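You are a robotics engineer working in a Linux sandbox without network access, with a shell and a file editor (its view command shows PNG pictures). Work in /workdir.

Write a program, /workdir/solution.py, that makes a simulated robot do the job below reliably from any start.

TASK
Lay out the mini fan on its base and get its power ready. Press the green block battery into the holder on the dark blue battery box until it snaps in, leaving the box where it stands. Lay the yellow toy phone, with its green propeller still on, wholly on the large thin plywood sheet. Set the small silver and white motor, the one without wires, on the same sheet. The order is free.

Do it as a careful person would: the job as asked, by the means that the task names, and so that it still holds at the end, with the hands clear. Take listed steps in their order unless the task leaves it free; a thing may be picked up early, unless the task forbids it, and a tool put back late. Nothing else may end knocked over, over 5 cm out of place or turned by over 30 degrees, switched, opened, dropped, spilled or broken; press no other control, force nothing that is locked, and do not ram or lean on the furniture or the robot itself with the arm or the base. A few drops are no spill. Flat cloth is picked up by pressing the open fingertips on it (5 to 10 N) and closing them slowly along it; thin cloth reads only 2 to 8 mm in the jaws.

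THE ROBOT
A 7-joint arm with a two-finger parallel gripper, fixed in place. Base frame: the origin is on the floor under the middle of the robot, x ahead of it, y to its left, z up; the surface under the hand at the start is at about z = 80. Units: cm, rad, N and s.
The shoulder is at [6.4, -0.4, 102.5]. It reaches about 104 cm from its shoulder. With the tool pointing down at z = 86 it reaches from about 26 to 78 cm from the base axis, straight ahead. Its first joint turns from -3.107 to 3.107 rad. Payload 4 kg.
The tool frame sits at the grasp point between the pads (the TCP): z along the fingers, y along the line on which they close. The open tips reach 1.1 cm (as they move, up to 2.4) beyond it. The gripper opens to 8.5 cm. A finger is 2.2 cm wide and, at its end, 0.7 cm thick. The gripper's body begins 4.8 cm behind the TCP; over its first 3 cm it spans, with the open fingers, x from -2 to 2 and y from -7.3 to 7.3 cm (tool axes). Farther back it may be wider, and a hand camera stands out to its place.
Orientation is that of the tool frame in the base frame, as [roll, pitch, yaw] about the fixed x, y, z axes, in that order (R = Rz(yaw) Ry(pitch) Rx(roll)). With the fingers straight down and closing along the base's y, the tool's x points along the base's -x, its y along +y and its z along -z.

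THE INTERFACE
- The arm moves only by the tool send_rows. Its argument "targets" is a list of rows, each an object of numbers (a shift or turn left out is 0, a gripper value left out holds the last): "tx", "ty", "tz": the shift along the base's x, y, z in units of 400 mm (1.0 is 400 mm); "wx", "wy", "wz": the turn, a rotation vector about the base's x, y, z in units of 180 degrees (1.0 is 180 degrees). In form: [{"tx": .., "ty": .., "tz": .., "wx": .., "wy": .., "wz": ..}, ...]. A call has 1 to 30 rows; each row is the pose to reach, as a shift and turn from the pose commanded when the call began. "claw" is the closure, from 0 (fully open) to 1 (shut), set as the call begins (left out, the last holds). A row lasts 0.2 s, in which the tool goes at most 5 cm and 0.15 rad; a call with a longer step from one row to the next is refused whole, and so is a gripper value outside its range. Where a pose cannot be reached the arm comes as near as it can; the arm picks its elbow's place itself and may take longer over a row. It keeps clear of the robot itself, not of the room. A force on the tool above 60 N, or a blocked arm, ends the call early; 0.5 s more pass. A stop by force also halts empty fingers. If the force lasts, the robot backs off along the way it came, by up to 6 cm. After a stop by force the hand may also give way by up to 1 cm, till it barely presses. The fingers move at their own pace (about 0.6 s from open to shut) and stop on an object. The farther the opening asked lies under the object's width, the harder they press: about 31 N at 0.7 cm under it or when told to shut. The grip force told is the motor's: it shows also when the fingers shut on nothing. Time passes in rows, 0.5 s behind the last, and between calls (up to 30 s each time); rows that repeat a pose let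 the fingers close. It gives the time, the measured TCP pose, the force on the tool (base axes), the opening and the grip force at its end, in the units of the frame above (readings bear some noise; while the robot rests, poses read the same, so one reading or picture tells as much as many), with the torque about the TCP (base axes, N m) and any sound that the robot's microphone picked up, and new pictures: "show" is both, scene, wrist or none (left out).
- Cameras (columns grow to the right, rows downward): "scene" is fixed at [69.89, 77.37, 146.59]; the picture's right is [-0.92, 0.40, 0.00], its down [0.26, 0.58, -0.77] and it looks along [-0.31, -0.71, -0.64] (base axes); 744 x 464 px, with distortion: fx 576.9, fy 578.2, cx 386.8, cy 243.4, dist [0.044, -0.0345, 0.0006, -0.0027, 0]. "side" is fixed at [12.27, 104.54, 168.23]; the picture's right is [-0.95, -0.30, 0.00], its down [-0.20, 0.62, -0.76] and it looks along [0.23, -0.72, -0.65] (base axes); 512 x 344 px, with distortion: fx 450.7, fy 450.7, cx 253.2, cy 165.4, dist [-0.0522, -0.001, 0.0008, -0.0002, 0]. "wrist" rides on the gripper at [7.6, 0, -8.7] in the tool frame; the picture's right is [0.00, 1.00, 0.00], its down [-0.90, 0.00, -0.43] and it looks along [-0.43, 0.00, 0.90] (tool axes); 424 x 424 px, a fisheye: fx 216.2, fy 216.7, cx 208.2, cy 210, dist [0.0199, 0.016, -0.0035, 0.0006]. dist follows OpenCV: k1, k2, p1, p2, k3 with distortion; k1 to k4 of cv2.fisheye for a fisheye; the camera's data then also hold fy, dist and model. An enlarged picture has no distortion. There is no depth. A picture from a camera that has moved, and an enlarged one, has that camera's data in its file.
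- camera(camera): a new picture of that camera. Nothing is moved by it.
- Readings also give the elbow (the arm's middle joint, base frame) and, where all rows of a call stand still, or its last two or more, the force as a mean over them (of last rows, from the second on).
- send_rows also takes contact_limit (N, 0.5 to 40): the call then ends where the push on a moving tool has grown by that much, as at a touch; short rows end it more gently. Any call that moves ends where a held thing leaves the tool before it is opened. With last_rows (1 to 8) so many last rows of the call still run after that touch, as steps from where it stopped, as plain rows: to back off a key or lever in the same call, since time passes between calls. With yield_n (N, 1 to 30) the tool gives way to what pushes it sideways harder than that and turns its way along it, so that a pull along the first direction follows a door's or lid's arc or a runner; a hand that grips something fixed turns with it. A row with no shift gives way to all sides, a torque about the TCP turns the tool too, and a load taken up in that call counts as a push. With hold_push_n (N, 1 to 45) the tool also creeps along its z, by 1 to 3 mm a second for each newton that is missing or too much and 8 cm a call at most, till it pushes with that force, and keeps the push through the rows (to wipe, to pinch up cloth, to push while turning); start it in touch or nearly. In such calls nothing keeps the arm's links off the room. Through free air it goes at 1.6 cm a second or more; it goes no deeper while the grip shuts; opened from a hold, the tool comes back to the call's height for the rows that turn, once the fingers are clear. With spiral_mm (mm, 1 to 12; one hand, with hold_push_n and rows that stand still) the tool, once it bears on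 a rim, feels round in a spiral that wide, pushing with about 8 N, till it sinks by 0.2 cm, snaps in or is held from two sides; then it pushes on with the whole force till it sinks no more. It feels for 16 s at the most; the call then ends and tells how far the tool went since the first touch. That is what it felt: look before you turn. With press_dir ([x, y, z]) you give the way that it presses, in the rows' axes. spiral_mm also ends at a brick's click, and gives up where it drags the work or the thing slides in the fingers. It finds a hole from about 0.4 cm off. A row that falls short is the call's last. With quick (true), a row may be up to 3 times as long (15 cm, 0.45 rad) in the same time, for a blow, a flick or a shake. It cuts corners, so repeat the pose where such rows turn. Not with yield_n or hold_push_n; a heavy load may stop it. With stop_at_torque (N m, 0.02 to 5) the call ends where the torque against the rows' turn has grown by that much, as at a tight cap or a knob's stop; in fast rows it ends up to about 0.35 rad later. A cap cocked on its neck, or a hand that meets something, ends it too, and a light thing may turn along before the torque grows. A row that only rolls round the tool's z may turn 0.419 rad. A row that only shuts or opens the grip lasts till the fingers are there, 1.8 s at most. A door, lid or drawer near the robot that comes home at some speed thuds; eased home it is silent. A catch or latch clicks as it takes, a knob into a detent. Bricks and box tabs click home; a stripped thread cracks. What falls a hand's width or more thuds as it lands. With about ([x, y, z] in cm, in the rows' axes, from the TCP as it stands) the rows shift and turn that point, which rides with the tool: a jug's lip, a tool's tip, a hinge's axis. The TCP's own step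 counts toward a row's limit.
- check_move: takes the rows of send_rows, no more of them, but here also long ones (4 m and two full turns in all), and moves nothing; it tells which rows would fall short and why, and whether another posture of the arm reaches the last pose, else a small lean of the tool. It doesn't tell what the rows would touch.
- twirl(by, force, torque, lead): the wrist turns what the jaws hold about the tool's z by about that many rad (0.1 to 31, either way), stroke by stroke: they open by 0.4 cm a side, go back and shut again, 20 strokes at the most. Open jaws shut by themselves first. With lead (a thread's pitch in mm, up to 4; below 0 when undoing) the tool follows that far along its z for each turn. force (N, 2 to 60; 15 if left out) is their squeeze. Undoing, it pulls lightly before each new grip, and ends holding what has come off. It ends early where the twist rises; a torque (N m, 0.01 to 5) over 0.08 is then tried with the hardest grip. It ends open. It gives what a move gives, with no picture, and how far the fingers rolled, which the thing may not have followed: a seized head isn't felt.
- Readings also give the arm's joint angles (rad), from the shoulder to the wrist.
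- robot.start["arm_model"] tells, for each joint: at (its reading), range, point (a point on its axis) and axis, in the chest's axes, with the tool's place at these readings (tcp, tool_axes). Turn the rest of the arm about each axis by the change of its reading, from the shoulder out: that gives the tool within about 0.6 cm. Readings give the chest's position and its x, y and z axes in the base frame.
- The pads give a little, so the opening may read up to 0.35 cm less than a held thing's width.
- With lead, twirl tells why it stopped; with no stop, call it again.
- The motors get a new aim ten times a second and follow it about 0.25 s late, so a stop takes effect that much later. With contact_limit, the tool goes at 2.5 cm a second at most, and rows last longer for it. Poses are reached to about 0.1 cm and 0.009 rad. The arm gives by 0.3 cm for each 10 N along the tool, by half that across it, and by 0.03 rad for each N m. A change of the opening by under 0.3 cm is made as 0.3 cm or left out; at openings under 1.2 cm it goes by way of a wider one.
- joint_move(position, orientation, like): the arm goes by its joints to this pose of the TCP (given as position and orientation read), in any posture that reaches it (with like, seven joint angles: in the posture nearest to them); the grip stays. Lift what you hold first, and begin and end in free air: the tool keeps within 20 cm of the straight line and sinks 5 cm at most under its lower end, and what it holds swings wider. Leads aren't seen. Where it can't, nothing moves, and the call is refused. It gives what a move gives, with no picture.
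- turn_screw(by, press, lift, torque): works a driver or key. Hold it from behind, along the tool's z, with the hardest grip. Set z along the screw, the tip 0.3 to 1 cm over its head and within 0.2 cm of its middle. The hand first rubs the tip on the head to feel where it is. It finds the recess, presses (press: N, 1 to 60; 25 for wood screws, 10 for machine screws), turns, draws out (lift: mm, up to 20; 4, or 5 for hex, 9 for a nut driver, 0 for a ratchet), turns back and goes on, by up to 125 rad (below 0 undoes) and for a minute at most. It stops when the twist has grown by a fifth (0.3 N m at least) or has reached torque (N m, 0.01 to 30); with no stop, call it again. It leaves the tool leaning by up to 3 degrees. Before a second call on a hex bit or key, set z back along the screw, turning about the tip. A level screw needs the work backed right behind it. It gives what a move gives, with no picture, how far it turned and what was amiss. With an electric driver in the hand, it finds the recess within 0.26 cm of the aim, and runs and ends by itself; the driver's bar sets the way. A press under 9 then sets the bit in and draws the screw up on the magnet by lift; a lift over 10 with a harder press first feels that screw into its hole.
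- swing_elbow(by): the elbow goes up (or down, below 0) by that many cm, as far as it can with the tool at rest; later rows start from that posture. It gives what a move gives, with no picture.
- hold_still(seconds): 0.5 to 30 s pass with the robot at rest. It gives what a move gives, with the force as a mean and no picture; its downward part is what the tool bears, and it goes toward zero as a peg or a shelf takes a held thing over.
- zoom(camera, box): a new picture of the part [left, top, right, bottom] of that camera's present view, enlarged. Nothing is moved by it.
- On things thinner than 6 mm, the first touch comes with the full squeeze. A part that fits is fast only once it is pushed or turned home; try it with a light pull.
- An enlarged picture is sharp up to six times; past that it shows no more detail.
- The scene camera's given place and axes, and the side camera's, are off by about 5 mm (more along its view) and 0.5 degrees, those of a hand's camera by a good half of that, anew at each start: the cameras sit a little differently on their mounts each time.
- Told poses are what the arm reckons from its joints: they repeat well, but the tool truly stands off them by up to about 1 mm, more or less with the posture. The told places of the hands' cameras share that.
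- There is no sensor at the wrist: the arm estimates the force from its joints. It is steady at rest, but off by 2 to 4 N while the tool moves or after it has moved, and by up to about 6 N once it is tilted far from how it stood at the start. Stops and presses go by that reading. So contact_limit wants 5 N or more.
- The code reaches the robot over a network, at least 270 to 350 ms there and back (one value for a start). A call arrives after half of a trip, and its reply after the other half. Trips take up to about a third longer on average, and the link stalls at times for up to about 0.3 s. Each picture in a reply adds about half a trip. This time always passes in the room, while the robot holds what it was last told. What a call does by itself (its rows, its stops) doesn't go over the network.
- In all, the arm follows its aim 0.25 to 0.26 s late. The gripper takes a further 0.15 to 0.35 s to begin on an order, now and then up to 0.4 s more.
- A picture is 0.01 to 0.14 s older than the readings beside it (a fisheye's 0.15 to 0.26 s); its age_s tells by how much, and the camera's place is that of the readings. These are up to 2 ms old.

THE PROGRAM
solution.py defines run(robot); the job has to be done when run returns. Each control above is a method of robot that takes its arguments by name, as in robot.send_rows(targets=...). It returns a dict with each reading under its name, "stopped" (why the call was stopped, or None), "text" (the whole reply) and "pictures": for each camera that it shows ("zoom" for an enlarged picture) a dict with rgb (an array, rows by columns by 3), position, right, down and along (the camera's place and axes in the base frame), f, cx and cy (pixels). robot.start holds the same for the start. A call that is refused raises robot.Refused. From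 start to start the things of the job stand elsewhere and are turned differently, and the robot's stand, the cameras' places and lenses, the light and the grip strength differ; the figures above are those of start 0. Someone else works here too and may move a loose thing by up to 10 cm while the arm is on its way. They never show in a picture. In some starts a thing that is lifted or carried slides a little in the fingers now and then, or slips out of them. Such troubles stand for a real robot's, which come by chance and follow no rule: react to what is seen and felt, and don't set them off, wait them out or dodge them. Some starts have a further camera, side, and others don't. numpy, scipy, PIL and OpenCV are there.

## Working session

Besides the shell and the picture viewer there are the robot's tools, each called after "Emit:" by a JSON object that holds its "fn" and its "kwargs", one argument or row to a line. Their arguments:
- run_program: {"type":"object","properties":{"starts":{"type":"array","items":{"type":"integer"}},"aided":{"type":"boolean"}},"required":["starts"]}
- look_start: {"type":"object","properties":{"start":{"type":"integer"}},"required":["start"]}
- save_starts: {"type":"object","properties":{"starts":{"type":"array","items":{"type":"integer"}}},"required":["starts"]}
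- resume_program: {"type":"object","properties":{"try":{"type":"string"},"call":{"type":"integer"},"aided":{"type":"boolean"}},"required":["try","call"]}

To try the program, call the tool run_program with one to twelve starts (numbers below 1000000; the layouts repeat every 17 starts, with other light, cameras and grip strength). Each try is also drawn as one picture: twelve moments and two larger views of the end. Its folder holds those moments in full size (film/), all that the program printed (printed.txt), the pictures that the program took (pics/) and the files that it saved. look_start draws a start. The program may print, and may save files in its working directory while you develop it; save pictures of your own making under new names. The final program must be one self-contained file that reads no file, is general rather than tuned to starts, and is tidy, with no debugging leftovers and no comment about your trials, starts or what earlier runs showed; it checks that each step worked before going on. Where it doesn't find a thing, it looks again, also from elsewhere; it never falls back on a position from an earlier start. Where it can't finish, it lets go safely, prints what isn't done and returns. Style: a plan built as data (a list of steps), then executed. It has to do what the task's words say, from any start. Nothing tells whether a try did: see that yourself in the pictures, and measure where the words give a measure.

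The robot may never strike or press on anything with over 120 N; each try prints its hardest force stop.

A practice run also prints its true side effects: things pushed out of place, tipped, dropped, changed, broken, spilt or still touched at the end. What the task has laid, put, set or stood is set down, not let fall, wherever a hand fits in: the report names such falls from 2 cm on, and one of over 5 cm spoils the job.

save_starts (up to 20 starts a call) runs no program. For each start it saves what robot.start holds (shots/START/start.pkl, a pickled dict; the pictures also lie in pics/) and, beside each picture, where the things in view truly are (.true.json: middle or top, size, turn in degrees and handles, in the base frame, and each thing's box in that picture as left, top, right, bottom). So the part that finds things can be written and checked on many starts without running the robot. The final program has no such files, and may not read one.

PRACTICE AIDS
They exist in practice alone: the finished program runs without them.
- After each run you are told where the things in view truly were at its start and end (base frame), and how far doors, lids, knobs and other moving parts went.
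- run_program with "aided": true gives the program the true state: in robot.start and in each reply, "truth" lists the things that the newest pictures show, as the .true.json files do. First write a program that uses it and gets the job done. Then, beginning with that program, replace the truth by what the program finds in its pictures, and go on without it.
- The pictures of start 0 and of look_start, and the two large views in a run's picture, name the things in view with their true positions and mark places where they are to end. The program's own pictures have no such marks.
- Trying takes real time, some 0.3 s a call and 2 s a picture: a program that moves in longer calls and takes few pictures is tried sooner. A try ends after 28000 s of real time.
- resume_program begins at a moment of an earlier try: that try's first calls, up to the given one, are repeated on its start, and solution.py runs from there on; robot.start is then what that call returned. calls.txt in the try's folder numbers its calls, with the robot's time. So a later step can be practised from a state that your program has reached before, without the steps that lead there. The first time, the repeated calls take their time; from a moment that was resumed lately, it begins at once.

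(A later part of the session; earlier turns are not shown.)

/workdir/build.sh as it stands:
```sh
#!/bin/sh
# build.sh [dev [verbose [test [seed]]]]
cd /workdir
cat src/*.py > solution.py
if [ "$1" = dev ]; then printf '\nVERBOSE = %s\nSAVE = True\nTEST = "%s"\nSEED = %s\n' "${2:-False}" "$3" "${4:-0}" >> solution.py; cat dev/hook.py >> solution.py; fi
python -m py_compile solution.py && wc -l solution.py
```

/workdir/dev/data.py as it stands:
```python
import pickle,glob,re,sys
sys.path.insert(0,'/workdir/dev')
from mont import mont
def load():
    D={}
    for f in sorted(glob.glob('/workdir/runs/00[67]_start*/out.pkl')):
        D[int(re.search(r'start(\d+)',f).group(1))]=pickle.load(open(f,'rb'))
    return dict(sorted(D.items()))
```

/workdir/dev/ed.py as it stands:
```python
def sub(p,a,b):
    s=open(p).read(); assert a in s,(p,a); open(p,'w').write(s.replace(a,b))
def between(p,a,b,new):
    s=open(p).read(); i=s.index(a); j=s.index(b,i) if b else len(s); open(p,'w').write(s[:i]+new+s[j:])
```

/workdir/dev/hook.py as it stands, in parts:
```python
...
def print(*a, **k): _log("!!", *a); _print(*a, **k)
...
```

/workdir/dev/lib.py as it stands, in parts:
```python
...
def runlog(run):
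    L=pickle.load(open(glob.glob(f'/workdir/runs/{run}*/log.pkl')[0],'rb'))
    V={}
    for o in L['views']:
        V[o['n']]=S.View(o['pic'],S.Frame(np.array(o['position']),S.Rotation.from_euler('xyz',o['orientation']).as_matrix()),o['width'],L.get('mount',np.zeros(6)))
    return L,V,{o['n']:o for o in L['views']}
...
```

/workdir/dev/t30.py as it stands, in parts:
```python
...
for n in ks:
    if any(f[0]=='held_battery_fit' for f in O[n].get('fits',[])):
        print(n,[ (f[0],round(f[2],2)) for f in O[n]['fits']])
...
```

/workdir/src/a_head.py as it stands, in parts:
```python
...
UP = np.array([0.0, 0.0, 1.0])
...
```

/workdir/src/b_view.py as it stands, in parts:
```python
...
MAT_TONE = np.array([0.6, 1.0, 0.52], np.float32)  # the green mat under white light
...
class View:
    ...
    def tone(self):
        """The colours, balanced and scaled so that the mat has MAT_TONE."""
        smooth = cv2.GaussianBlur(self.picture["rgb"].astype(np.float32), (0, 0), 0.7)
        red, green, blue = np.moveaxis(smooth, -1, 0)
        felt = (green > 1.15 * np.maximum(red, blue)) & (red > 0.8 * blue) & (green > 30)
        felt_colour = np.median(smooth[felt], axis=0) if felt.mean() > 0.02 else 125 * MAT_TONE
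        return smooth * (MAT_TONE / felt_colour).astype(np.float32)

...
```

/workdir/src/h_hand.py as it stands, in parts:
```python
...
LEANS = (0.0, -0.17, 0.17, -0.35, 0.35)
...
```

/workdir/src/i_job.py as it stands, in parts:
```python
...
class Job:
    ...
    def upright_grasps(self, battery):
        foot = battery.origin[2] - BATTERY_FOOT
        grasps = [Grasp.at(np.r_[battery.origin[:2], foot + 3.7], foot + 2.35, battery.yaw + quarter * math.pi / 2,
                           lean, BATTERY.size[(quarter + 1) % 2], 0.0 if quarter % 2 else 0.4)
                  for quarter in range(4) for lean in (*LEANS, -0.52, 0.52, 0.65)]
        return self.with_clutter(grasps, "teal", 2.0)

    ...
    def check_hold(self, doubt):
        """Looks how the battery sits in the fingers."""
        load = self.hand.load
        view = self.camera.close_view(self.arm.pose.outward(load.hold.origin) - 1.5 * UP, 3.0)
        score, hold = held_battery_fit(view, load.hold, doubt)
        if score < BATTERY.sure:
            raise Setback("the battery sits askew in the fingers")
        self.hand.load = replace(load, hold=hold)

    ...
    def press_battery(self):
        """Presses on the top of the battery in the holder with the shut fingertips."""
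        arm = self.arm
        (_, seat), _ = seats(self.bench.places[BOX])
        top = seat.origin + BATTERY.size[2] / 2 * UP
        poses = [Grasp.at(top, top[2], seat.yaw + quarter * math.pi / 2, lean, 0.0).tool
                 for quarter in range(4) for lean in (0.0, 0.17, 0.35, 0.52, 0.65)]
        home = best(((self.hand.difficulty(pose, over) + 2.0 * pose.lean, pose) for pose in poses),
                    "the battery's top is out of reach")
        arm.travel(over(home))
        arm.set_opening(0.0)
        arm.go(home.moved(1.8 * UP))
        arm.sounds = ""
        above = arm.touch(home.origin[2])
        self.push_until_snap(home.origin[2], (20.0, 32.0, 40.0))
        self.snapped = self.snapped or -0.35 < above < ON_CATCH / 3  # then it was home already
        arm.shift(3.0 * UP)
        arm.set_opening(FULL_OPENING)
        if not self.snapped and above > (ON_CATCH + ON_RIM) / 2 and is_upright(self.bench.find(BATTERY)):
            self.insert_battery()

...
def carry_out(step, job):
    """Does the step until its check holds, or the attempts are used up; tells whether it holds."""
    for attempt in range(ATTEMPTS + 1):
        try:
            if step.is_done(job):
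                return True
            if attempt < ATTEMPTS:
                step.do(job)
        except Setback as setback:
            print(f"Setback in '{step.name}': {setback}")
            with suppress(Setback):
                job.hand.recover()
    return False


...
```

View /workdir/dev/o.png

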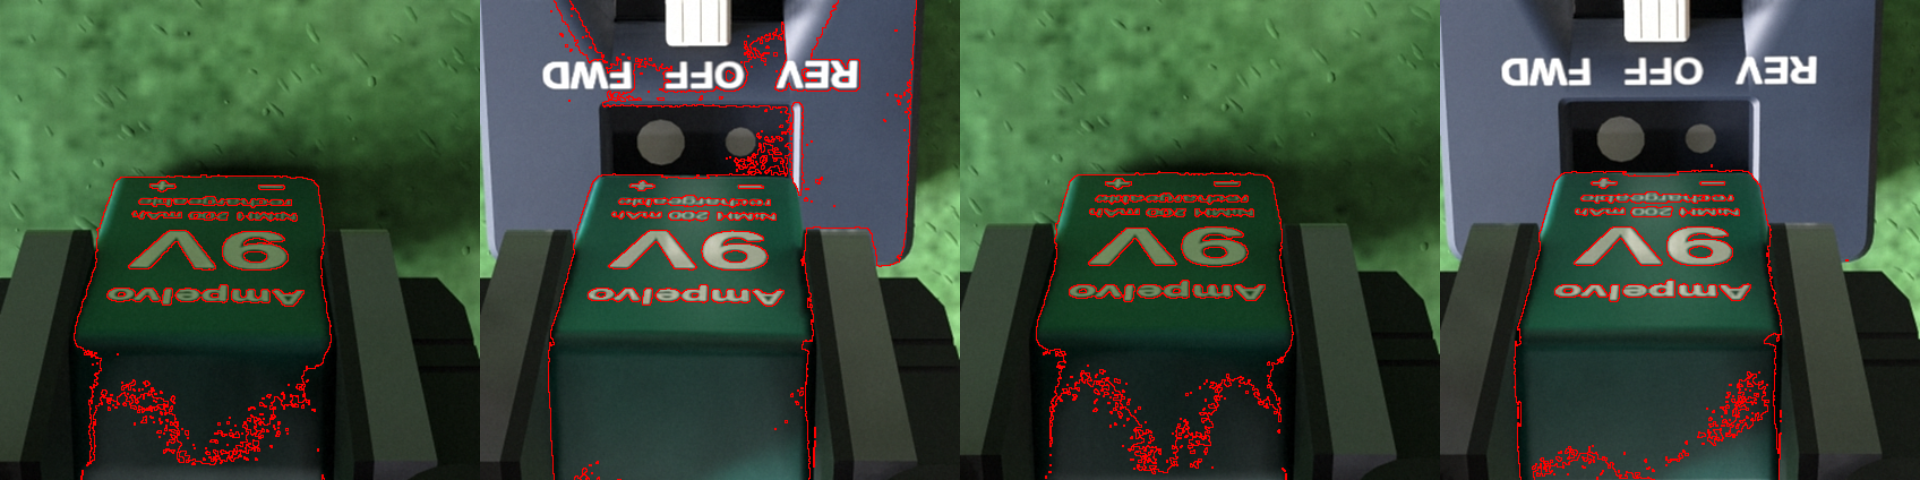

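```bash
cd /workdir/dev && cat > t31.py <<'EOF'
from lib import *
import os
def old(rgb):
    sm=cv2.GaussianBlur(rgb.astype(np.float32),(0,0),0.7); r,g,b=np.moveaxis(sm,-1,0)
    felt=(g>1.15*np.maximum(r,b))&(r>0.8*b)&(g>30)
    return (np.median(sm[felt],0) if felt.mean()>.02 else np.zeros(3)),felt.mean()
def new(rgb):
    sm=cv2.GaussianBlur(rgb.astype(np.float32),(0,0),0.7); r,g,b=np.moveaxis(sm,-1,0)
    ex=g-np.maximum(r,b)
    felt=(g>1.15*np.maximum(r,b))&(r>0.8*b)&(g>30)
    if felt.mean()<.02: return np.zeros(3),0
    felt&=ex>0.45*np.percentile(ex[felt],90)
    return np.median(sm[felt],0),felt.mean()
for run in sorted(glob.glob('/workdir/runs/01[2-5]*/log.pkl')):
    L=pickle.load(open(run,'rb'))
    ref=None; rows=[]
    for o in L['views']:
        a,fa=old(o['pic']['rgb']); b,fb=new(o['pic']['rgb'])
        if ref is None: ref=a/a[1]
        rows.append((o['n'],a,fa,b,fb))
    da=[np.abs(a/(a[1]+1e-6)-ref).max() for n,a,fa,b,fb in rows]; db=[np.abs(b/(b[1]+1e-6)-ref).max() for n,a,fa,b,fb in rows]
    print(run.split('/')[3],ref,'old max',round(max(da),2),'new max',round(max(db),2),'bright ratio',np.percentile([b[1]/(a[1]+1e-6) for n,a,fa,b,fb in rows],[50,90,100]))
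    for (n,a,fa,b,fb),x,y in zip(rows,da,db):
        if x>.1 or y>.1: print('    ',n,a,round(fa,2),b,round(fb,2))
EOF
python t31.py
```

```text
012_start13 [0.6 1.  0.5] old max 0.06 new max 0.06 bright ratio [1.   1.01 1.09]
012_start3 [0.69 1.   0.48] old max 0.04 new max 0.05 bright ratio [1.   1.01 1.02]
012_start4 [0.64 1.   0.48] old max 0.03 new max 0.03 bright ratio [1.   1.01 1.02]
012_start9 [0.62 1.   0.52] old max 0.06 new max 0.06 bright ratio [1.   1.03 1.12]
013_start10 [0.59 1.   0.52] old max 0.11 new max 0.05 bright ratio [1.02 1.13 1.35]
     90 [33.48 50.97 32.49] 0.4 [36.2  65.26 32.79] 0.32
013_start16 [0.63 1.   0.5 ] old max 0.04 new max 0.04 bright ratio [1.   1.01 1.02]
013_start4 [0.64 1.   0.48] old max 0.04 new max 0.04 bright ratio [1.01 1.01 1.18]
013_start9 [0.62 1.   0.52] old max 0.08 new max 0.06 bright ratio [1.   1.03 1.2 ]
014_start10 [0.59 1.   0.52] old max 0.13 new max 0.05 bright ratio [1.03 1.26 1.33]
     99 [35.38 51.63 33.99] 0.4 [38.37 68.84 35.03] 0.32
014_start16 [0.63 1.   0.5 ] old max 0.05 new max 0.04 bright ratio [1.   1.01 1.05]
014_start23 [0.66 1.   0.52] old max 0.05 new max 0.05 bright ratio [1.01 1.07 2.29]
014_start25 [0.6 1.  0.5] old max 0.1 new max 0.04 bright ratio [1.01 1.05 1.15]
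014_start28 [0.64 1.   0.49] old max 0.05 new max 0.05 bright ratio [1.01 1.02 1.11]
014_start31 [0.68 1.   0.49] old max 0.07 new max 0.07 bright ratio [1.01 1.02 1.27]
015_start1 [0.64 1.   0.47] old max 0.04 new max 0.04 bright ratio [1.   1.05 1.08]
015_start10 [0.59 1.   0.52] old max 0.05 new max 0.05 bright ratio [1.   1.02 1.11]
015_start2 [0.67 1.   0.48] old max 0.06 new max 0.05 bright ratio [1.   1.04 1.04]
015_start5 [0.65 1.   0.59] old max 0.13 new max 0.04 bright ratio [1.   1.11 2.56]
     37 [56.36 75.63 54.63] 0.11 [125.89 183.36 116.77] 0.03
015_start7 [0.7  1.   0.55] old max 0.04 new max 0.09 bright ratio [1.   1.04 1.95]
```

```bash
cd /workdir/dev && cat > e40.py <<'EOF'
from ed import *
sub('../src/b_view.py','''        felt = (green > 1.15 * np.maximum(red, blue)) & (red > 0.8 * blue) & (green > 30)
        felt_colour = np.median(smooth[felt], axis=0) if felt.mean() > 0.02 else 125 * MAT_TONE
''','''        excess = (green - np.maximum(red, blue)) * (red > 0.8 * blue)
        felt = excess > np.maximum(0.13 * green, max(0.4 * np.percentile(excess, 99), 6.0))
        felt_colour = np.median(smooth[felt], axis=0) if felt.mean() > 0.01 else 125 * MAT_TONE
''')
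sub('../src/i_job.py','''- 1.5 * UP, 3.0)''','''- 1.5 * UP, 3.3)''')
sub('../src/i_job.py','''for lean in (*LEANS, -0.52, 0.52, 0.65)]''','''for lean in (*LEANS, -0.52, 0.52, 0.65, 0.8)]''')
sub('../src/i_job.py','''(0.0, 0.17, 0.35, 0.52, 0.65)]''','''(0.0, 0.17, 0.35, 0.52, 0.65, 0.8)]''')
EOF
python e40.py
cat > t31.py <<'EOF'
from lib import *
def old(rgb):
    sm=cv2.GaussianBlur(rgb.astype(np.float32),(0,0),0.7); r,g,b=np.moveaxis(sm,-1,0)
    felt=(g>1.15*np.maximum(r,b))&(r>0.8*b)&(g>30)
    return (np.median(sm[felt],0) if felt.mean()>.02 else np.zeros(3)),felt.mean()
def new(rgb):
    sm=cv2.GaussianBlur(rgb.astype(np.float32),(0,0),0.7); red,green,blue=np.moveaxis(sm,-1,0)
    excess = (green - np.maximum(red, blue)) * (red > 0.8 * blue)
    felt = excess > np.maximum(0.13 * green, max(0.4 * np.percentile(excess, 99), 6.0))
    if felt.mean()<.01: return np.zeros(3),0
    return np.median(sm[felt],0),felt.mean()
for run in sorted(glob.glob('/workdir/runs/0*/log.pkl')):
    L=pickle.load(open(run,'rb'))
    ref=None; rows=[]
    for o in L['views']:
        a,fa=old(o['pic']['rgb']); b,fb=new(o['pic']['rgb'])
        if ref is None: ref=a/a[1]
        rows.append((o['n'],a,fa,b,fb))
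    if not rows: continue
    da=[np.abs(a/(a[1]+1e-6)-ref).max() for n,a,fa,b,fb in rows]; db=[np.abs(b/(b[1]+1e-6)-ref).max() for n,a,fa,b,fb in rows]
    if max(da)>.09 or max(db)>.07: print(run.split('/')[3],ref,'old max',round(max(da),2),'new max',round(max(db),2),'bright ratio',np.percentile([b[1]/(a[1]+1e-6) for n,a,fa,b,fb in rows],[50,90,100]))
    for (n,a,fa,b,fb),x,y in zip(rows,da,db):
        if y>.08: print('    ',n,a,round(fa,2),b,round(fb,2))
EOF
python t31.py; head -30 t4.py; head -30 t10.py
```

```text
010_start6 [0.65 1.   0.58] old max 0.1 new max 0.1 bright ratio [1.01 1.02 1.12]
     68 [143.69 209.7  141.18] 0.58 [143.97 210.09 141.48] 0.58
     91 [149.95 218.15 147.55] 0.59 [150.24 218.53 147.86] 0.58
     114 [168.79 244.09 166.05] 0.58 [169.18 244.48 166.41] 0.57
     137 [149.66 217.77 147.25] 0.58 [149.97 218.15 147.56] 0.58
     160 [154.34 224.51 151.82] 0.58 [154.66 224.95 152.13] 0.57
     162 [157.69 229.11 155.11] 0.58 [158.   229.52 155.43] 0.58
     178 [157.73 229.85 155.24] 0.56 [158.05 230.3  155.57] 0.55
     194 [140.09 206.05 138.43] 0.43 [140.6  206.83 138.94] 0.42
     200 [145.47 213.1  143.04] 0.56 [145.74 213.46 143.29] 0.55
     206 [146.05 213.81 143.52] 0.55 [146.3  214.19 143.76] 0.54
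     229 [142.75 208.07 140.41] 0.58 [143.03 208.47 140.69] 0.57
     252 [152.56 221.9  150.06] 0.59 [152.86 222.31 150.38] 0.58
     275 [139.68 203.71 137.39] 0.58 [139.95 204.11 137.67] 0.57
     298 [140.88 205.27 138.6 ] 0.58 [141.21 205.67 138.92] 0.58
     321 [159.63 232.32 157.01] 0.58 [159.95 232.77 157.36] 0.57
     323 [145.47 212.21 143.11] 0.58 [145.76 212.63 143.4 ] 0.57
010_start8 [0.64 1.   0.51] old max 0.17 new max 0.08 bright ratio [1.   1.01 2.39]
013_start10 [0.59 1.   0.52] old max 0.11 new max 0.05 bright ratio [1.02 1.1  1.23]
014_start10 [0.59 1.   0.52] old max 0.13 new max 0.05 bright ratio [1.02 1.13 1.29]
014_start25 [0.6 1.  0.5] old max 0.1 new max 0.05 bright ratio [1.01 1.04 1.14]
015_start5 [0.65 1.   0.59] old max 0.13 new max 0.05 bright ratio [1.   1.11 2.48]
015_start7 [0.7  1.   0.55] old max 0.04 new max 0.1 bright ratio [1.   1.04 1.89]
     37 [46.92 67.98 38.21] 0.23 [ 94.42 128.7   83.73] 0.1
from lib import *
D=load()
N=[(S.SHEET,'plywood sheet','sheet',.6),(S.PHONE,'toy phone bottle','phone',1.05),(S.MOTOR,'spare motor','motor',.8),(S.BOX,'battery box','box',1.3),(S.BATTERY,'rechargeable block battery','battery',2.4)]
for s,(out,T) in D.items():
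    t0=time.time(); line=f'{s:2d}'
    for th,n,tag,h in N:
        tr=truth(T,n); good=[];bad=[(-1,None)]
        for o in out:
            if o['tag']!='survey': continue
            v=mkview(o,s,out); c=np.r_[o['position'][:2],80+h]
            f=S.sightings(th,v,c,40,3)
            good.append(max([sc for sc,fr in f if fr.distance(tr)<2.5],default=0))
            bad+=[(sc,fr.origin[:2].round()) for sc,fr in f if fr.distance(tr)>=2.5]
        b=max(bad,key=lambda x:x[0])
        line+=f' | {tag} {np.array(good)} x{b[0]:.2f}{b[1]}'
    print(line,round(time.time()-t0,1))
for s,(out,T) in D.items():
    line=f'{s:2d}'; t0=time.time()
    for th,n,tag,h in N[:3]+[(S.MOTOR,'wired motor','wired',.8)]:
        o=[o for o in out if o['tag']==tag][0]; tr=truth(T,n); v=mkview(o,s,out)
        sc,fr=S.outline_fit(th,v,np.r_[tr.origin[:2],80+h+M0[s][6]],3)
        line+=f' | {tag} {sc:.2f} {tr.inward(fr.origin)[:2]} {np.degrees(S.wrap(fr.yaw-tr.yaw)):.0f}'
    print(line,round(time.time()-t0,1))
from lib import *
D=load(); R=[]
for s,(out,T) in D.items():
    for o in out:
        if o['tag'] not in ('battery',): continue
        t0=time.time()
        v=mkview(o,s); fr=truth(T,'rechargeable block battery')
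        sc,f=S.loose_battery_fit(v,fr.origin+[.5,-.4,0],80+M0[s][6])
        R.append([s,*(f.origin-fr.origin),np.degrees(S.wrap(2*(f.yaw-fr.yaw))/2),sc,time.time()-t0])
print(np.array(R).T)
for s,(out,T) in D.items():
    o=[o for o in out if o['tag']=='phone'][0]; v=mkview(o,s); fr=truth(T,'toy phone bottle')
    o=[o for o in out if o['tag']=='sheet'][0]; v2=mkview(o,s); f2=truth(T,'plywood sheet')
    print(s,round(S.loose_battery_fit(v,fr.outward([8.6,0,0]),80)[0],2), round(S.outline_fit(S.MOTOR_ON_SHEET,v2,f2.origin+[0,0,1.1],8)[0],2),end=' | ')
```

```bash
cd /workdir/dev && cat > t32.py <<'EOF'
from lib import *
import os
for run in sorted(glob.glob('/workdir/runs/0*/log.pkl')):
    L=pickle.load(open(run,'rb')); txt=open(os.path.dirname(run)+'/log.txt').read()
    T=L['truth']
    if 'green' in T and 'battery box' in T and 'snap' in txt.replace('snaps',''):
        print(run.split('/')[3], round((T['green']['yaw']-T['battery box']['yaw'])%360), T['green']['centre'], end=' | ')
EOF
python t32.py; ls ../runs/015_start5; cat ../runs/015_start5/*.txt | tail -5 | cut -c1-300
```

```text
calls.txt
film
film.png
log.pkl
log.txt
pics
printed.txt
solution.py
[ 68 132]    rows 8 [68.18, 6.86, 86.22] F [-3.0, -2.0, 11.0] w 2.58 snap 
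[ 68 132]   felt 0.61 z 86.22 F [-3.0, -2.0, 11.0] 
[ 68 132] pushed True -0.17
[ 73 143] end; real 131
Setback in 'press the battery into the holder until it snaps in': the battery sits askew in the fingersTraceback (most recent call last):
  File "/workdir/dev/t32.py", line 4, in <module>
    L=pickle.load(open(run,'rb')); txt=open(os.path.dirname(run)+'/log.txt').read()
                                       ~~~~^^^^^^^^^^^^^^^^^^^^^^^^^^^^^^^^^
FileNotFoundError: [Errno 2] No such file or directory: '/workdir/runs/008_start0/log.txt'
```

```bash
cd /workdir/dev && sed -i "s#runs/0\*/log.pkl#runs/01*/log.pkl#" t32.py && python t32.py; echo; cat > t33.py <<'EOF'
from lib import *
ims=[]
for run in sorted(glob.glob('/workdir/runs/01[0-1]*/log.pkl'))[:12]:
    L,V,O=runlog(run.split('/')[3])
    ns=[n for n in sorted(V) if any(f[0]=='held_battery_fit' for f in O[n].get('fits',[]))]
    if len(ns)>1:
        im=cv2.resize(np.ascontiguousarray(V[ns[-1]].picture['rgb']),(320,320)); T=L['truth']
        cv2.putText(im,run.split('/')[3]+' %d'%round((T['green']['yaw']-T['battery box']['yaw'])%360),(5,310),0,.6,(255,255,0),2); ims.append(im)
while len(ims)%6: ims.append(np.zeros_like(ims[0]))
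cv2.imwrite('/workdir/dev/o.png',np.vstack([np.hstack(ims[i:i+6]) for i in range(0,len(ims),6)])[...,::-1])
EOF
python t33.py
```

```text
010_start0 0 [65.7, 5.8, 83.8] | 010_start6 180 [51.1, 4.6, 83.8] | 010_start8 0 [56.3, 3.1, 83.8] | 013_start10 3 [84.9, -9.2, 83.8] | 013_start4 180 [60.8, 6.2, 83.8] | 013_start9 0 [71.6, 4.8, 83.8] | 014_start16 0 [62.1, 1.9, 83.8] | 014_start23 180 [51.1, 4.6, 83.8] | 014_start25 359 [56.3, 3.1, 83.8] | 014_start31 0 [66.3, -1.2, 83.8] | 015_start1 2 [68.5, 0.1, 83.8] | 015_start10 181 [84.3, -9.2, 83.8] | 015_start2 181 [64.6, 2.8, 83.8] | 015_start5 180 [68.5, 6.8, 83.8] | 015_start7 0 [71.7, 8.1, 83.8] | 
```

View /workdir/dev/o.png

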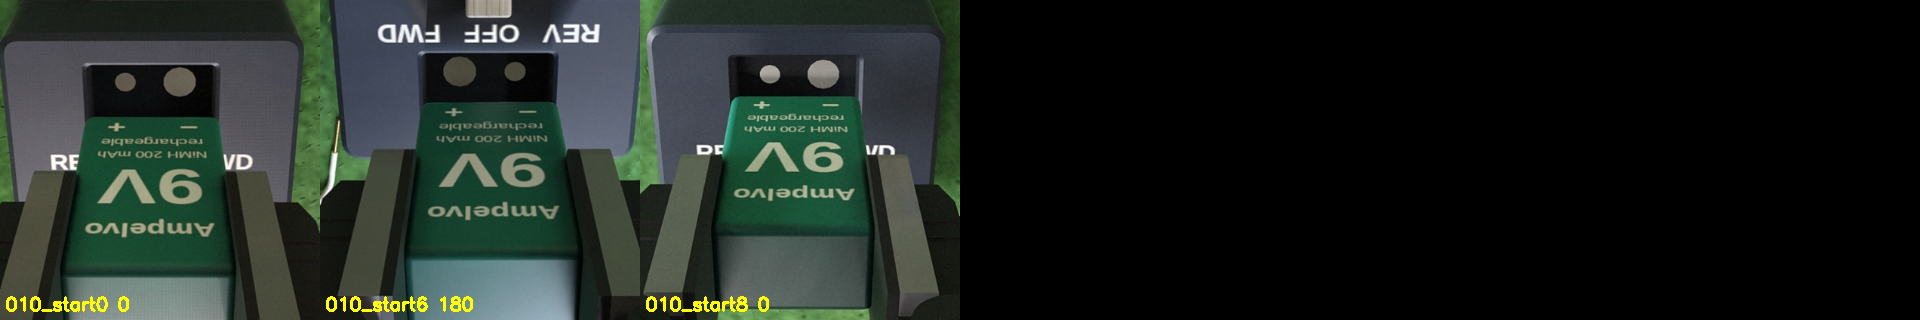

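```bash
cd /workdir/dev && cat > e41.py <<'EOF'
from ed import *
sub('../src/i_job.py','''        except Setback as setback:
            print(f"Setback in''','''        except (Setback, ValueError, cv2.error) as setback:  # the last two come from unusable pictures
            print(f"Setback in''')
EOF
python e41.py; cd .. && ./build.sh dev False "drop" 3; cat > dev/unused.py <<'EOF'
import re,glob,collections
s=''.join(open(f).read() for f in sorted(glob.glob('/workdir/src/*.py')))
c=collections.Counter(re.findall(r'[A-Za-z_]\w*',s))
names=set(re.findall(r'def (\w+)',s))|set(re.findall(r'^([A-Z_]+)\b',s,re.M))|set(re.findall(r'class (\w+)',s))|set(re.findall(r'self\.(\w+)\s*[=,]',s))|{n.strip() for l in re.findall(r'import (.*)',s) for n in l.split(',')}
print([n for n in names if c[n.split()[-1]]<2]); print([(i+1,len(l)) for i,l in enumerate(s.split('\n')) if len(l)>120])
for t in re.findall(r'^            "([a-z ]+)":',s,re.M): print(t,s.count('"%s"'%t),end='; ')
EOF
python dev/unused.py
```

```text
1423 solution.py
['__matmul__']
[]
mat 8; teal 9; teal or glint 2; amber 2; yellow 4; pink 3; wood 5; metal 7; steel 2; white 4; navy 3; 
```

Emit:
{"fn": "run_program", "kwargs": {
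  "starts": [28,10,27],
  "aided": true
}}

```text
start 28: the program ran to its end; ended at 248 s after 141 calls; force stops 0; side effects: none; picture: runs/016_start28/film.png
truly, at the start (base frame, cm): battery box middle [70.0, 0.1, 81.3], turned 10.0 degrees; toy phone bottle middle [61.8, 29.7, 81.0], turned 87.0 degrees; plywood sheet middle [45.2, 49.1, 80.3], turned -42.0 degrees; spare motor middle [47.0, 20.8, 80.8], turned -90.0 degrees; wood offcut middle [58.0, -14.0, 80.5], turned -75.0 degrees; rechargeable block battery middle [49.0, 8.0, 82.4], turned -90.0 degrees; wood offcut middle [56.5, -23.0, 80.5], turned -35.0 degrees; sawn pine block middle [65.0, -8.5, 81.0], turned 5.0 degrees; battery box switch middle [70.2, -1.2, 83.0], slid to -0.0 (shut 0.0, open 0.8); black push-in terminal middle [69.6, -3.2, 80.9], turned to -0.0 degrees (shut 0.0, open 90.0); wired motor middle [62.5, 7.7, 80.8], turned 90.0 degrees; wood offcut middle [67.5, -22.0, 80.4], turned 5.0 degrees; red push-in terminal middle [71.4, -2.9, 80.9], turned to 0.0 degrees (shut 0.0, open 90.0); sanding block middle [61.0, -33.0, 81.5], turned -10.0 degrees; rechargeable block battery middle [76.9, -14.8, 80.8], turned -98.0 degrees; rechargeable block battery middle [77.3, -9.5, 80.8], turned -78.0 degrees
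truly, at the end (base frame, cm): battery box middle [70.0, 0.1, 81.3], turned 10.0 degrees; toy phone bottle middle [40.9, 49.2, 81.6], turned 165.0 degrees; plywood sheet middle [45.2, 49.1, 80.3], turned -42.0 degrees; spare motor middle [51.6, 48.4, 81.4], turned -28.0 degrees; ringed propeller middle [46.8, 43.6, 82.2], turned -44.0 degrees; pinwheel pin middle [46.8, 43.6, 82.2], turned to -0.1 degrees (shut 0.0, open 360.0); notched wooden stick middle [69.8, 29.9, 80.9], turned -90.0 degrees; wired motor middle [62.5, 7.7, 80.8], turned 90.0 degrees; white spare motor shaft middle [52.1, 46.7, 81.3], turned to -0.0 degrees (shut 0.0, open 360.0); stalked bottle cap middle [45.5, 45.1, 81.6], turned 135.0 degrees; bottle top middle [92.2, 25.3, 113.5], turned -90.0 degrees; bottle top middle [92.2, 29.3, 113.5], turned -90.0 degrees; rechargeable block battery middle [69.8, 1.2, 83.8], turned 10.0 degrees; push-on toy wheel middle [92.2, 18.6, 105.5], turned -90.0 degrees; ringed propeller middle [92.7, 27.3, 105.4], turned -90.0 degrees; push-on toy wheel middle [92.2, 14.6, 105.5], turned -90.0 degrees
truly, parts that move: battery box switch slides from 0 (shut) to 8 (open) mm: -0 at the start, -0 to -0 on the way, 0 at the end; black push-in terminal turns from 0 (shut) to 90 (open) degrees: -0 at the start, -0 to -0 on the way, 0 at the end; red push-in terminal turns from 0 (shut) to 90 (open) degrees: 0 at the start, 0 to 0 on the way, 0 at the end; glue gun trigger slides from 0 (shut) to 12 (open) mm: -0 at the start, -0 to -0 on the way, -0 at the end; pinwheel pin turns from 0 (shut) to 360 (open) degrees: 0 at the start, -0.1 to 0 on the way, -0.1 at the end; white spare motor shaft turns from 0 (shut) to 360 (open) degrees: -0 at the start, -0 to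 -0 on the way, -0 at the end
Setback in 'press the battery into the holder until it snaps in': stopped in row 5: the held thing left the tool; the commanded pose is now the measured one

start 10: the program ran to its end; ended at 328 s after 159 calls; force stops 0; side effects: none; picture: runs/016_start10/film.png
truly, at the start (base frame, cm): battery box middle [84.7, -8.0, 81.3], turned -176.0 degrees; toy phone bottle middle [61.8, 24.7, 81.0], turned 87.0 degrees; plywood sheet middle [45.5, 50.5, 80.3], turned 27.0 degrees; spare motor middle [47.0, 15.8, 80.8], turned -90.0 degrees
truly, at the end (base frame, cm): battery box middle [85.4, -7.7, 81.3], turned -175.0 degrees; toy phone bottle middle [49.8, 49.4, 81.6], turned -27.0 degrees; plywood sheet middle [45.5, 50.5, 80.3], turned 27.0 degrees; spare motor middle [41.9, 52.8, 81.4], turned 168.0 degrees; notched wooden stick middle [69.8, 24.9, 80.9], turned -90.0 degrees; ringed propeller middle [42.5, 46.0, 82.2], turned -155.0 degrees; stalked bottle cap middle [44.4, 46.7, 81.6], turned 24.0 degrees; wired motor middle [62.5, 2.7, 80.8], turned 90.0 degrees; bottle top middle [92.1, 24.4, 113.5], turned -90.0 degrees; bottle top middle [92.1, 20.4, 113.5], turned -90.0 degrees; ringed propeller middle [92.6, 22.4, 105.4], turned -90.0 degrees; blue motor lead middle [63.3, -0.6, 80.9]; push-on toy wheel middle [92.1, 13.7, 105.5], turned -90.0 degrees; white spare motor shaft middle [40.2, 52.0, 81.3], turned to 0.0 degrees (shut 0.0, open 360.0); push-on toy wheel middle [92.1, 9.7, 105.5], turned -90.0 degrees; middle second parts cabinet drawer middle [96.5, 22.4, 114.7], slid to 0.0 (shut 0.0, open 12.5)
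truly, parts that move: middle second parts cabinet drawer slides from 0 (shut) to 125 (open) mm: 0 at the start, 0 to 0 on the way, 0 at the end; battery box switch slides from 0 (shut) to 8 (open) mm: -0 at the start, -0 to -0 on the way, 0 at the end; bottom right parts cabinet drawer slides from 0 (shut) to 125 (open) mm: 0 at the start, 0 to 0 on the way, 0 at the end; middle right parts cabinet drawer slides from 0 (shut) to 125 (open) mm: 0 at the start, 0 to 0 on the way, 0 at the end; red push-in terminal turns from 0 (shut) to 90 (open) degrees: 0 at the start, 0 to 0 on the way, 0 at the end; black push-in terminal turns from 0 (shut) to 90 (open) degrees: 0 at the start, 0 to 0 on the way, 0 at the end; white spare motor shaft turns from 0 (shut) to 360 (open) degrees: -0 at the start, -0 to -0 on the way, 0 at the end; bottom third parts cabinet drawer slides from 0 (shut) to 125 (open) mm: 0 at the start, 0 to 0 on the way, 0 at the end
Setback in 'press the battery into the holder until it snaps in': the block battery slipped out of the fingers
Setback in 'set the motor on the sheet': the spare motor is no longer where it was

start 27: the program ran to its end; ended at 297 s after 143 calls; force stops 0; side effects: none; picture: runs/016_start27/film.png
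truly, at the start (base frame, cm): battery box middle [84.7, -8.0, 81.3], turned -176.0 degrees; toy phone bottle middle [61.8, 24.7, 81.0], turned 87.0 degrees; plywood sheet middle [45.5, 50.5, 80.3], turned 27.0 degrees; spare motor middle [47.0, 15.8, 80.8], turned -90.0 degrees; rechargeable block battery middle [49.0, 3.0, 82.4], turned -90.0 degrees; stalked bottle cap middle [62.1, 18.6, 81.0], turned 89.0 degrees; ringed propeller middle [61.9, 16.6, 81.6], turned -90.0 degrees
truly, at the end (base frame, cm): battery box middle [84.7, -8.0, 81.3], turned -176.0 degrees; toy phone bottle middle [49.7, 49.4, 81.6], turned -19.0 degrees; plywood sheet middle [45.5, 50.5, 80.3], turned 27.0 degrees; spare motor middle [41.6, 52.6, 81.4], turned -149.0 degrees; notched wooden stick middle [69.8, 24.9, 80.9], turned -90.0 degrees; ringed propeller middle [42.4, 46.0, 82.2], turned -155.0 degrees; stalked bottle cap middle [44.3, 46.7, 81.6], turned 24.0 degrees; wired motor middle [62.5, 2.7, 80.8], turned 90.0 degrees; bottle top middle [92.2, 20.3, 113.5], turned -90.0 degrees; white spare motor shaft middle [42.4, 50.9, 81.3], turned to -0.0 degrees (shut 0.0, open 360.0); push-on toy wheel middle [92.2, 13.6, 105.5], turned -90.0 degrees; push-on toy wheel middle [92.2, 9.6, 105.5], turned -90.0 degrees; middle second parts cabinet drawer middle [96.5, 22.3, 114.7], slid to 0.0 (shut 0.0, open 12.5); bottom second parts cabinet drawer middle [96.5, 22.3, 107.0], slid to 0.0 (shut 0.0, open 12.5); lolly stick middle [96.7, 30.0, 113.0], turned 0.0 degrees
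truly, parts that move: battery box switch slides from 0 (shut) to 8 (open) mm: -0 at the start, -0 to -0 on the way, 0 at the end; middle second parts cabinet drawer slides from 0 (shut) to 125 (open) mm: 0 at the start, 0 to 0 on the way, 0 at the end; bottom second parts cabinet drawer slides from 0 (shut) to 125 (open) mm: 0 at the start, 0 to 0 on the way, 0 at the end; bottom right parts cabinet drawer slides from 0 (shut) to 125 (open) mm: 0 at the start, 0 to 0 on the way, 0 at the end; middle right parts cabinet drawer slides from 0 (shut) to 125 (open) mm: 0 at the start, 0 to 0 on the way, 0 at the end; bottom third parts cabinet drawer slides from 0 (shut) to 125 (open) mm: 0 at the start, 0 to 0 on the way, 0 at the end; middle third parts cabinet drawer slides from 0 (shut) to 125 (open) mm: 0 at the start, 0 to 0 on the way, 0 at the end; red push-in terminal turns from 0 (shut) to 90 (open) degrees: 0 at the start, 0 to 0 on the way, 0 at the end
Setback in 'press the battery into the holder until it snaps in': the block battery slipped out of the fingers
```

```bash
cd /workdir && cut -c1-170 runs/016_start10/log.txt
```

```text
[ 19  45] calib [-0.071, 0.051, 0.303, -0.002, 0.001, -0.001] 80.08 back 103.0
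[ 21  52] fit battery box 0.65 [84.6, -8.0, 82.7] -3.06 err [-0.08, -0.04] yaw 0.5 tilt 0
[ 21  52] in holder False
[ 23  57] fit battery 0.95 [49.0, 3.0, 82.7] upright err [-0.04, -0.03] yaw 0.3 tilt 0
[ 25  60] fit battery 0.92 [49.0, 3.0, 82.7] upright err [-0.03, -0.02] yaw -0.3 tilt 0
[ 27  62] fit battery 0.94 [49.0, 3.0, 82.7] upright err [-0.03, -0.02] yaw 0.4 tilt 0
[ 30  69]   felt 0.0 z 85.06 F [1.0, 2.0, 4.0] 
[ 31  71] PICKED block battery [48.94, 3.73, 85.07] head 1.58 lean -0.52 w 1.67 F 33.1
[ 32  71] held 0.99 [0.02, 0.05, 0.01] err [-0.1, -0.04] yaw -0.6 tilt 1 dz 0.08
[ 32  71] goal [83.93, -9.2, 86.44] head -3.06 lean -0.52
[ 34  75] DROP at 0.25
[ 35  78] !! Setback in 'press the battery into the holder until it snaps in': the block battery slipped out of the fingers
[ 39  86] fit battery box 0.66 [84.6, -8.1, 82.7] -3.06 err [-0.09, -0.06] yaw 0.5 tilt 0
[ 39  86] in holder False
[ 41  90] fit battery 0.94 [53.7, -0.5, 80.9] LYING err [-0.24, -0.1] yaw 67.0 tilt 90
[ 43  92] fit battery 0.95 [53.7, -0.5, 80.9] LYING err [-0.19, -0.07] yaw 67.0 tilt 90
[ 48 103]   felt 0.02 z 82.95 F [-1.0, 1.0, 1.0] 
[ 49 104] PICKED block battery [51.98, -1.13, 82.97] head 0.39 lean 0.6 w 2.58 F 32.7
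[ 49 104] goal [42.28, -2.38, 84.51] head -1.18 lean -0.97
[ 55 122]   felt 0.82 z 84.43 F [-2.0, 0.0, 0.0] stop
[ 60 132] fit battery box 0.69 [84.7, -8.1, 82.7] -3.07 err [-0.04, -0.08] yaw 0.4 tilt 0
[ 60 132] in holder False
[ 62 136] fit battery 0.96 [41.5, -0.4, 82.7] upright err [-0.03, -0.05] yaw 1.0 tilt 0
[ 64 142] fit battery 0.95 [41.5, -0.3, 82.7] upright err [0.02, -0.05] yaw -0.4 tilt 0
[ 66 144] fit battery 0.97 [41.5, -0.3, 82.7] upright err [0.02, -0.02] yaw -0.2 tilt 0
[ 69 151]   felt -0.02 z 84.98 F [-1.0, 4.0, 3.0] 
[ 70 152] PICKED block battery [42.4, -0.0, 85.0] head -2.77 lean 0.65 w 1.73 F 33.1
[ 71 152] held 0.98 [-0.02, 0.04, 0.02] err [0.03, -0.1] yaw 0.6 tilt 0 dz 0.08
[ 71 152] goal [83.79, -9.35, 86.37] head 0.08 lean 0.65
[ 75 161] fit battery box 0.61 [84.6, -8.0, 82.7] -3.06 err [-0.14, -0.02] yaw 0.4 tilt 0
[ 75 161] goal [83.69, -9.29, 86.37] head 0.08 lean 0.65
[ 77 163] held 0.99 [-0.04, -0.01, -0.05] err [-0.11, -0.05] yaw 0.4 tilt 0 dz 0.01
[ 77 163] goal [83.69, -9.28, 86.31] head 0.08 lean 0.65
[ 79 169]   felt 1.12 z 86.93 F [1.0, 0.0, 0.0] stop
[ 80 187] SPIRAL [84.31, -8.96, 86.75] time_s: 186.6 position: [84.31, -8.96, 86.75] orientation: [3.133, 0.654, -3.06] wrist_force: [-1.2, 3.6, 8.9] mean force: [-1.16, 
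[ 81 189]    rows 9 [84.34, -8.97, 86.25] F [-6.0, 4.0, 16.0] w 1.73 snap 
[ 81 189]   felt 0.72 z 86.25 F [-6.0, 4.0, 16.0] 
[ 81 189] pushed True -0.06
[ 89 205] fit plywood sheet 0.97 [45.5, 50.4, 80.7] 0.47 err [0.02, -0.12] yaw 0.0 tilt 0
[ 89 205] fit toy phone 0.0 [55.7, 49.7, 81.7] 1.88 err [-6.13, 24.98] yaw 20.7 tilt 90
[ 91 210] fit toy phone 0.98 [61.7, 25.2, 81.1] -1.53 err [-0.11, 0.53] yaw 5.4 tilt 90
[ 93 214] fit toy phone 0.98 [61.9, 24.7, 81.1] -1.54 err [0.06, 0.05] yaw 4.5 tilt 90
[ 95 216] fit toy phone 0.96 [61.8, 24.7, 81.1] -1.53 err [0.02, -0.02] yaw 5.2 tilt 90
[ 98 223]   felt 0.02 z 82.8 F [0.0, 3.0, 2.0] 
[ 99 225] PICKED toy phone [61.86, 23.66, 82.85] head -1.54 lean -0.01 w 3.37 F 32.4
[ 99 225] goal [48.86, 48.94, 83.45] head -2.67 lean -0.01
[104 234]   felt 0.89 z 83.44 F [0.0, 2.0, 1.0] stop
[109 242] fit plywood sheet 0.91 [45.5, 50.3, 80.7] 0.47 err [0.04, -0.17] yaw 0.0 tilt 0
[109 242] fit toy phone 0.85 [50.4, 49.6, 81.7] -2.69 err [0.61, 0.2] yaw 2.1 tilt 90
[111 244] fit toy phone 0.87 [50.4, 49.6, 81.7] -2.69 err [0.61, 0.2] yaw 2.0 tilt 90
[113 246] fit plywood sheet 0.92 [45.5, 50.3, 80.7] 0.47 err [-0.02, -0.15] yaw 0.0 tilt 0
[113 246] fit spare motor 0.22 [42.5, 44.1, 81.5] 0.69 err [-4.5, 28.31] yaw -50.3 tilt 90
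[115 253] fit spare motor 0.91 [47.0, 15.7, 80.9] -1.54 err [-0.03, -0.09] yaw 1.6 tilt 90
[117 256] fit spare motor 0.92 [47.0, 15.8, 80.9] -1.57 err [0.01, -0.01] yaw 0.1 tilt 90
[119 258] fit spare motor 0.21 [50.6, 17.5, 80.9] -0.52 err [-1.94, -0.0] yaw -48.9 tilt 90
[119 258] !! Setback in 'set the motor on the sheet': the spare motor is no longer where it was
[124 267] fit plywood sheet 0.91 [45.6, 50.4, 80.7] 0.47 err [0.11, -0.1] yaw 0.0 tilt 0
[124 267] fit spare motor 0.26 [45.1, 46.9, 81.5] -1.9 err [-7.42, 29.39] yaw 52.0 tilt 90
[126 271] fit spare motor 0.04 [48.9, 16.4, 80.9] 0.22 err [-3.6, -1.09] yaw -6.3 tilt 90
[129 276] fit spare motor 0.91 [52.4, 17.4, 80.9] -2.78 err [-0.09, -0.05] yaw 1.5 tilt 90
[131 278] fit spare motor 0.81 [52.2, 17.3, 80.9] 0.41 err [-0.3, -0.16] yaw 4.3 tilt 90
[133 281] fit spare motor 0.82 [52.2, 17.3, 80.9] 0.42 err [-0.32, -0.19] yaw 5.2 tilt 90
[136 287]   felt 0.02 z 82.8 F [-1.0, 2.0, 1.0] 
[137 289] PICKED spare motor [52.3, 17.37, 82.83] head -2.72 lean 0.0 w 2.01 F 32.7
[137 289] goal [41.78, 52.72, 83.43] head -2.67 lean 0.0
[142 299]   felt 0.91 z 83.44 F [-1.0, 2.0, 2.0] stop
[147 307] fit plywood sheet 0.91 [45.5, 50.4, 80.7] 0.47 err [0.03, -0.14] yaw 0.0 tilt 0
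[147 307] fit spare motor 0.71 [42.0, 52.6, 81.5] 0.25 err [0.07, -0.21] yaw 26.4 tilt 90
[149 310] fit spare motor 0.9 [41.9, 52.8, 81.5] -2.62 err [-0.02, -0.03] yaw 42.0 tilt 90
[149 310] fit spare motor 0.77 [42.0, 52.6, 81.5] 0.34 err [0.06, -0.24] yaw 31.8 tilt 90
[151 313] fit plywood sheet 0.91 [45.5, 50.4, 80.7] 0.47 err [0.02, -0.12] yaw 0.0 tilt 0
[151 313] fit toy phone 0.86 [50.4, 49.6, 81.7] -2.69 err [0.6, 0.24] yaw 53.1 tilt 90
[153 316] fit toy phone 0.86 [50.4, 49.5, 81.7] -2.69 err [0.63, 0.14] yaw 52.6 tilt 90
[155 318] fit plywood sheet 0.91 [45.5, 50.3, 80.7] 0.47 err [0.02, -0.15] yaw 0.0 tilt 0
[155 318] fit spare motor 0.73 [41.9, 52.6, 81.5] 0.32 err [0.03, -0.19] yaw 30.2 tilt 90
[157 321] fit spare motor 0.91 [41.9, 52.7, 81.5] -2.62 err [-0.02, -0.06] yaw 41.7 tilt 90
[157 321] fit spare motor 0.74 [41.9, 52.5, 81.5] 0.39 err [0.04, -0.28] yaw 34.3 tilt 90
[159 328] end; real 249
```

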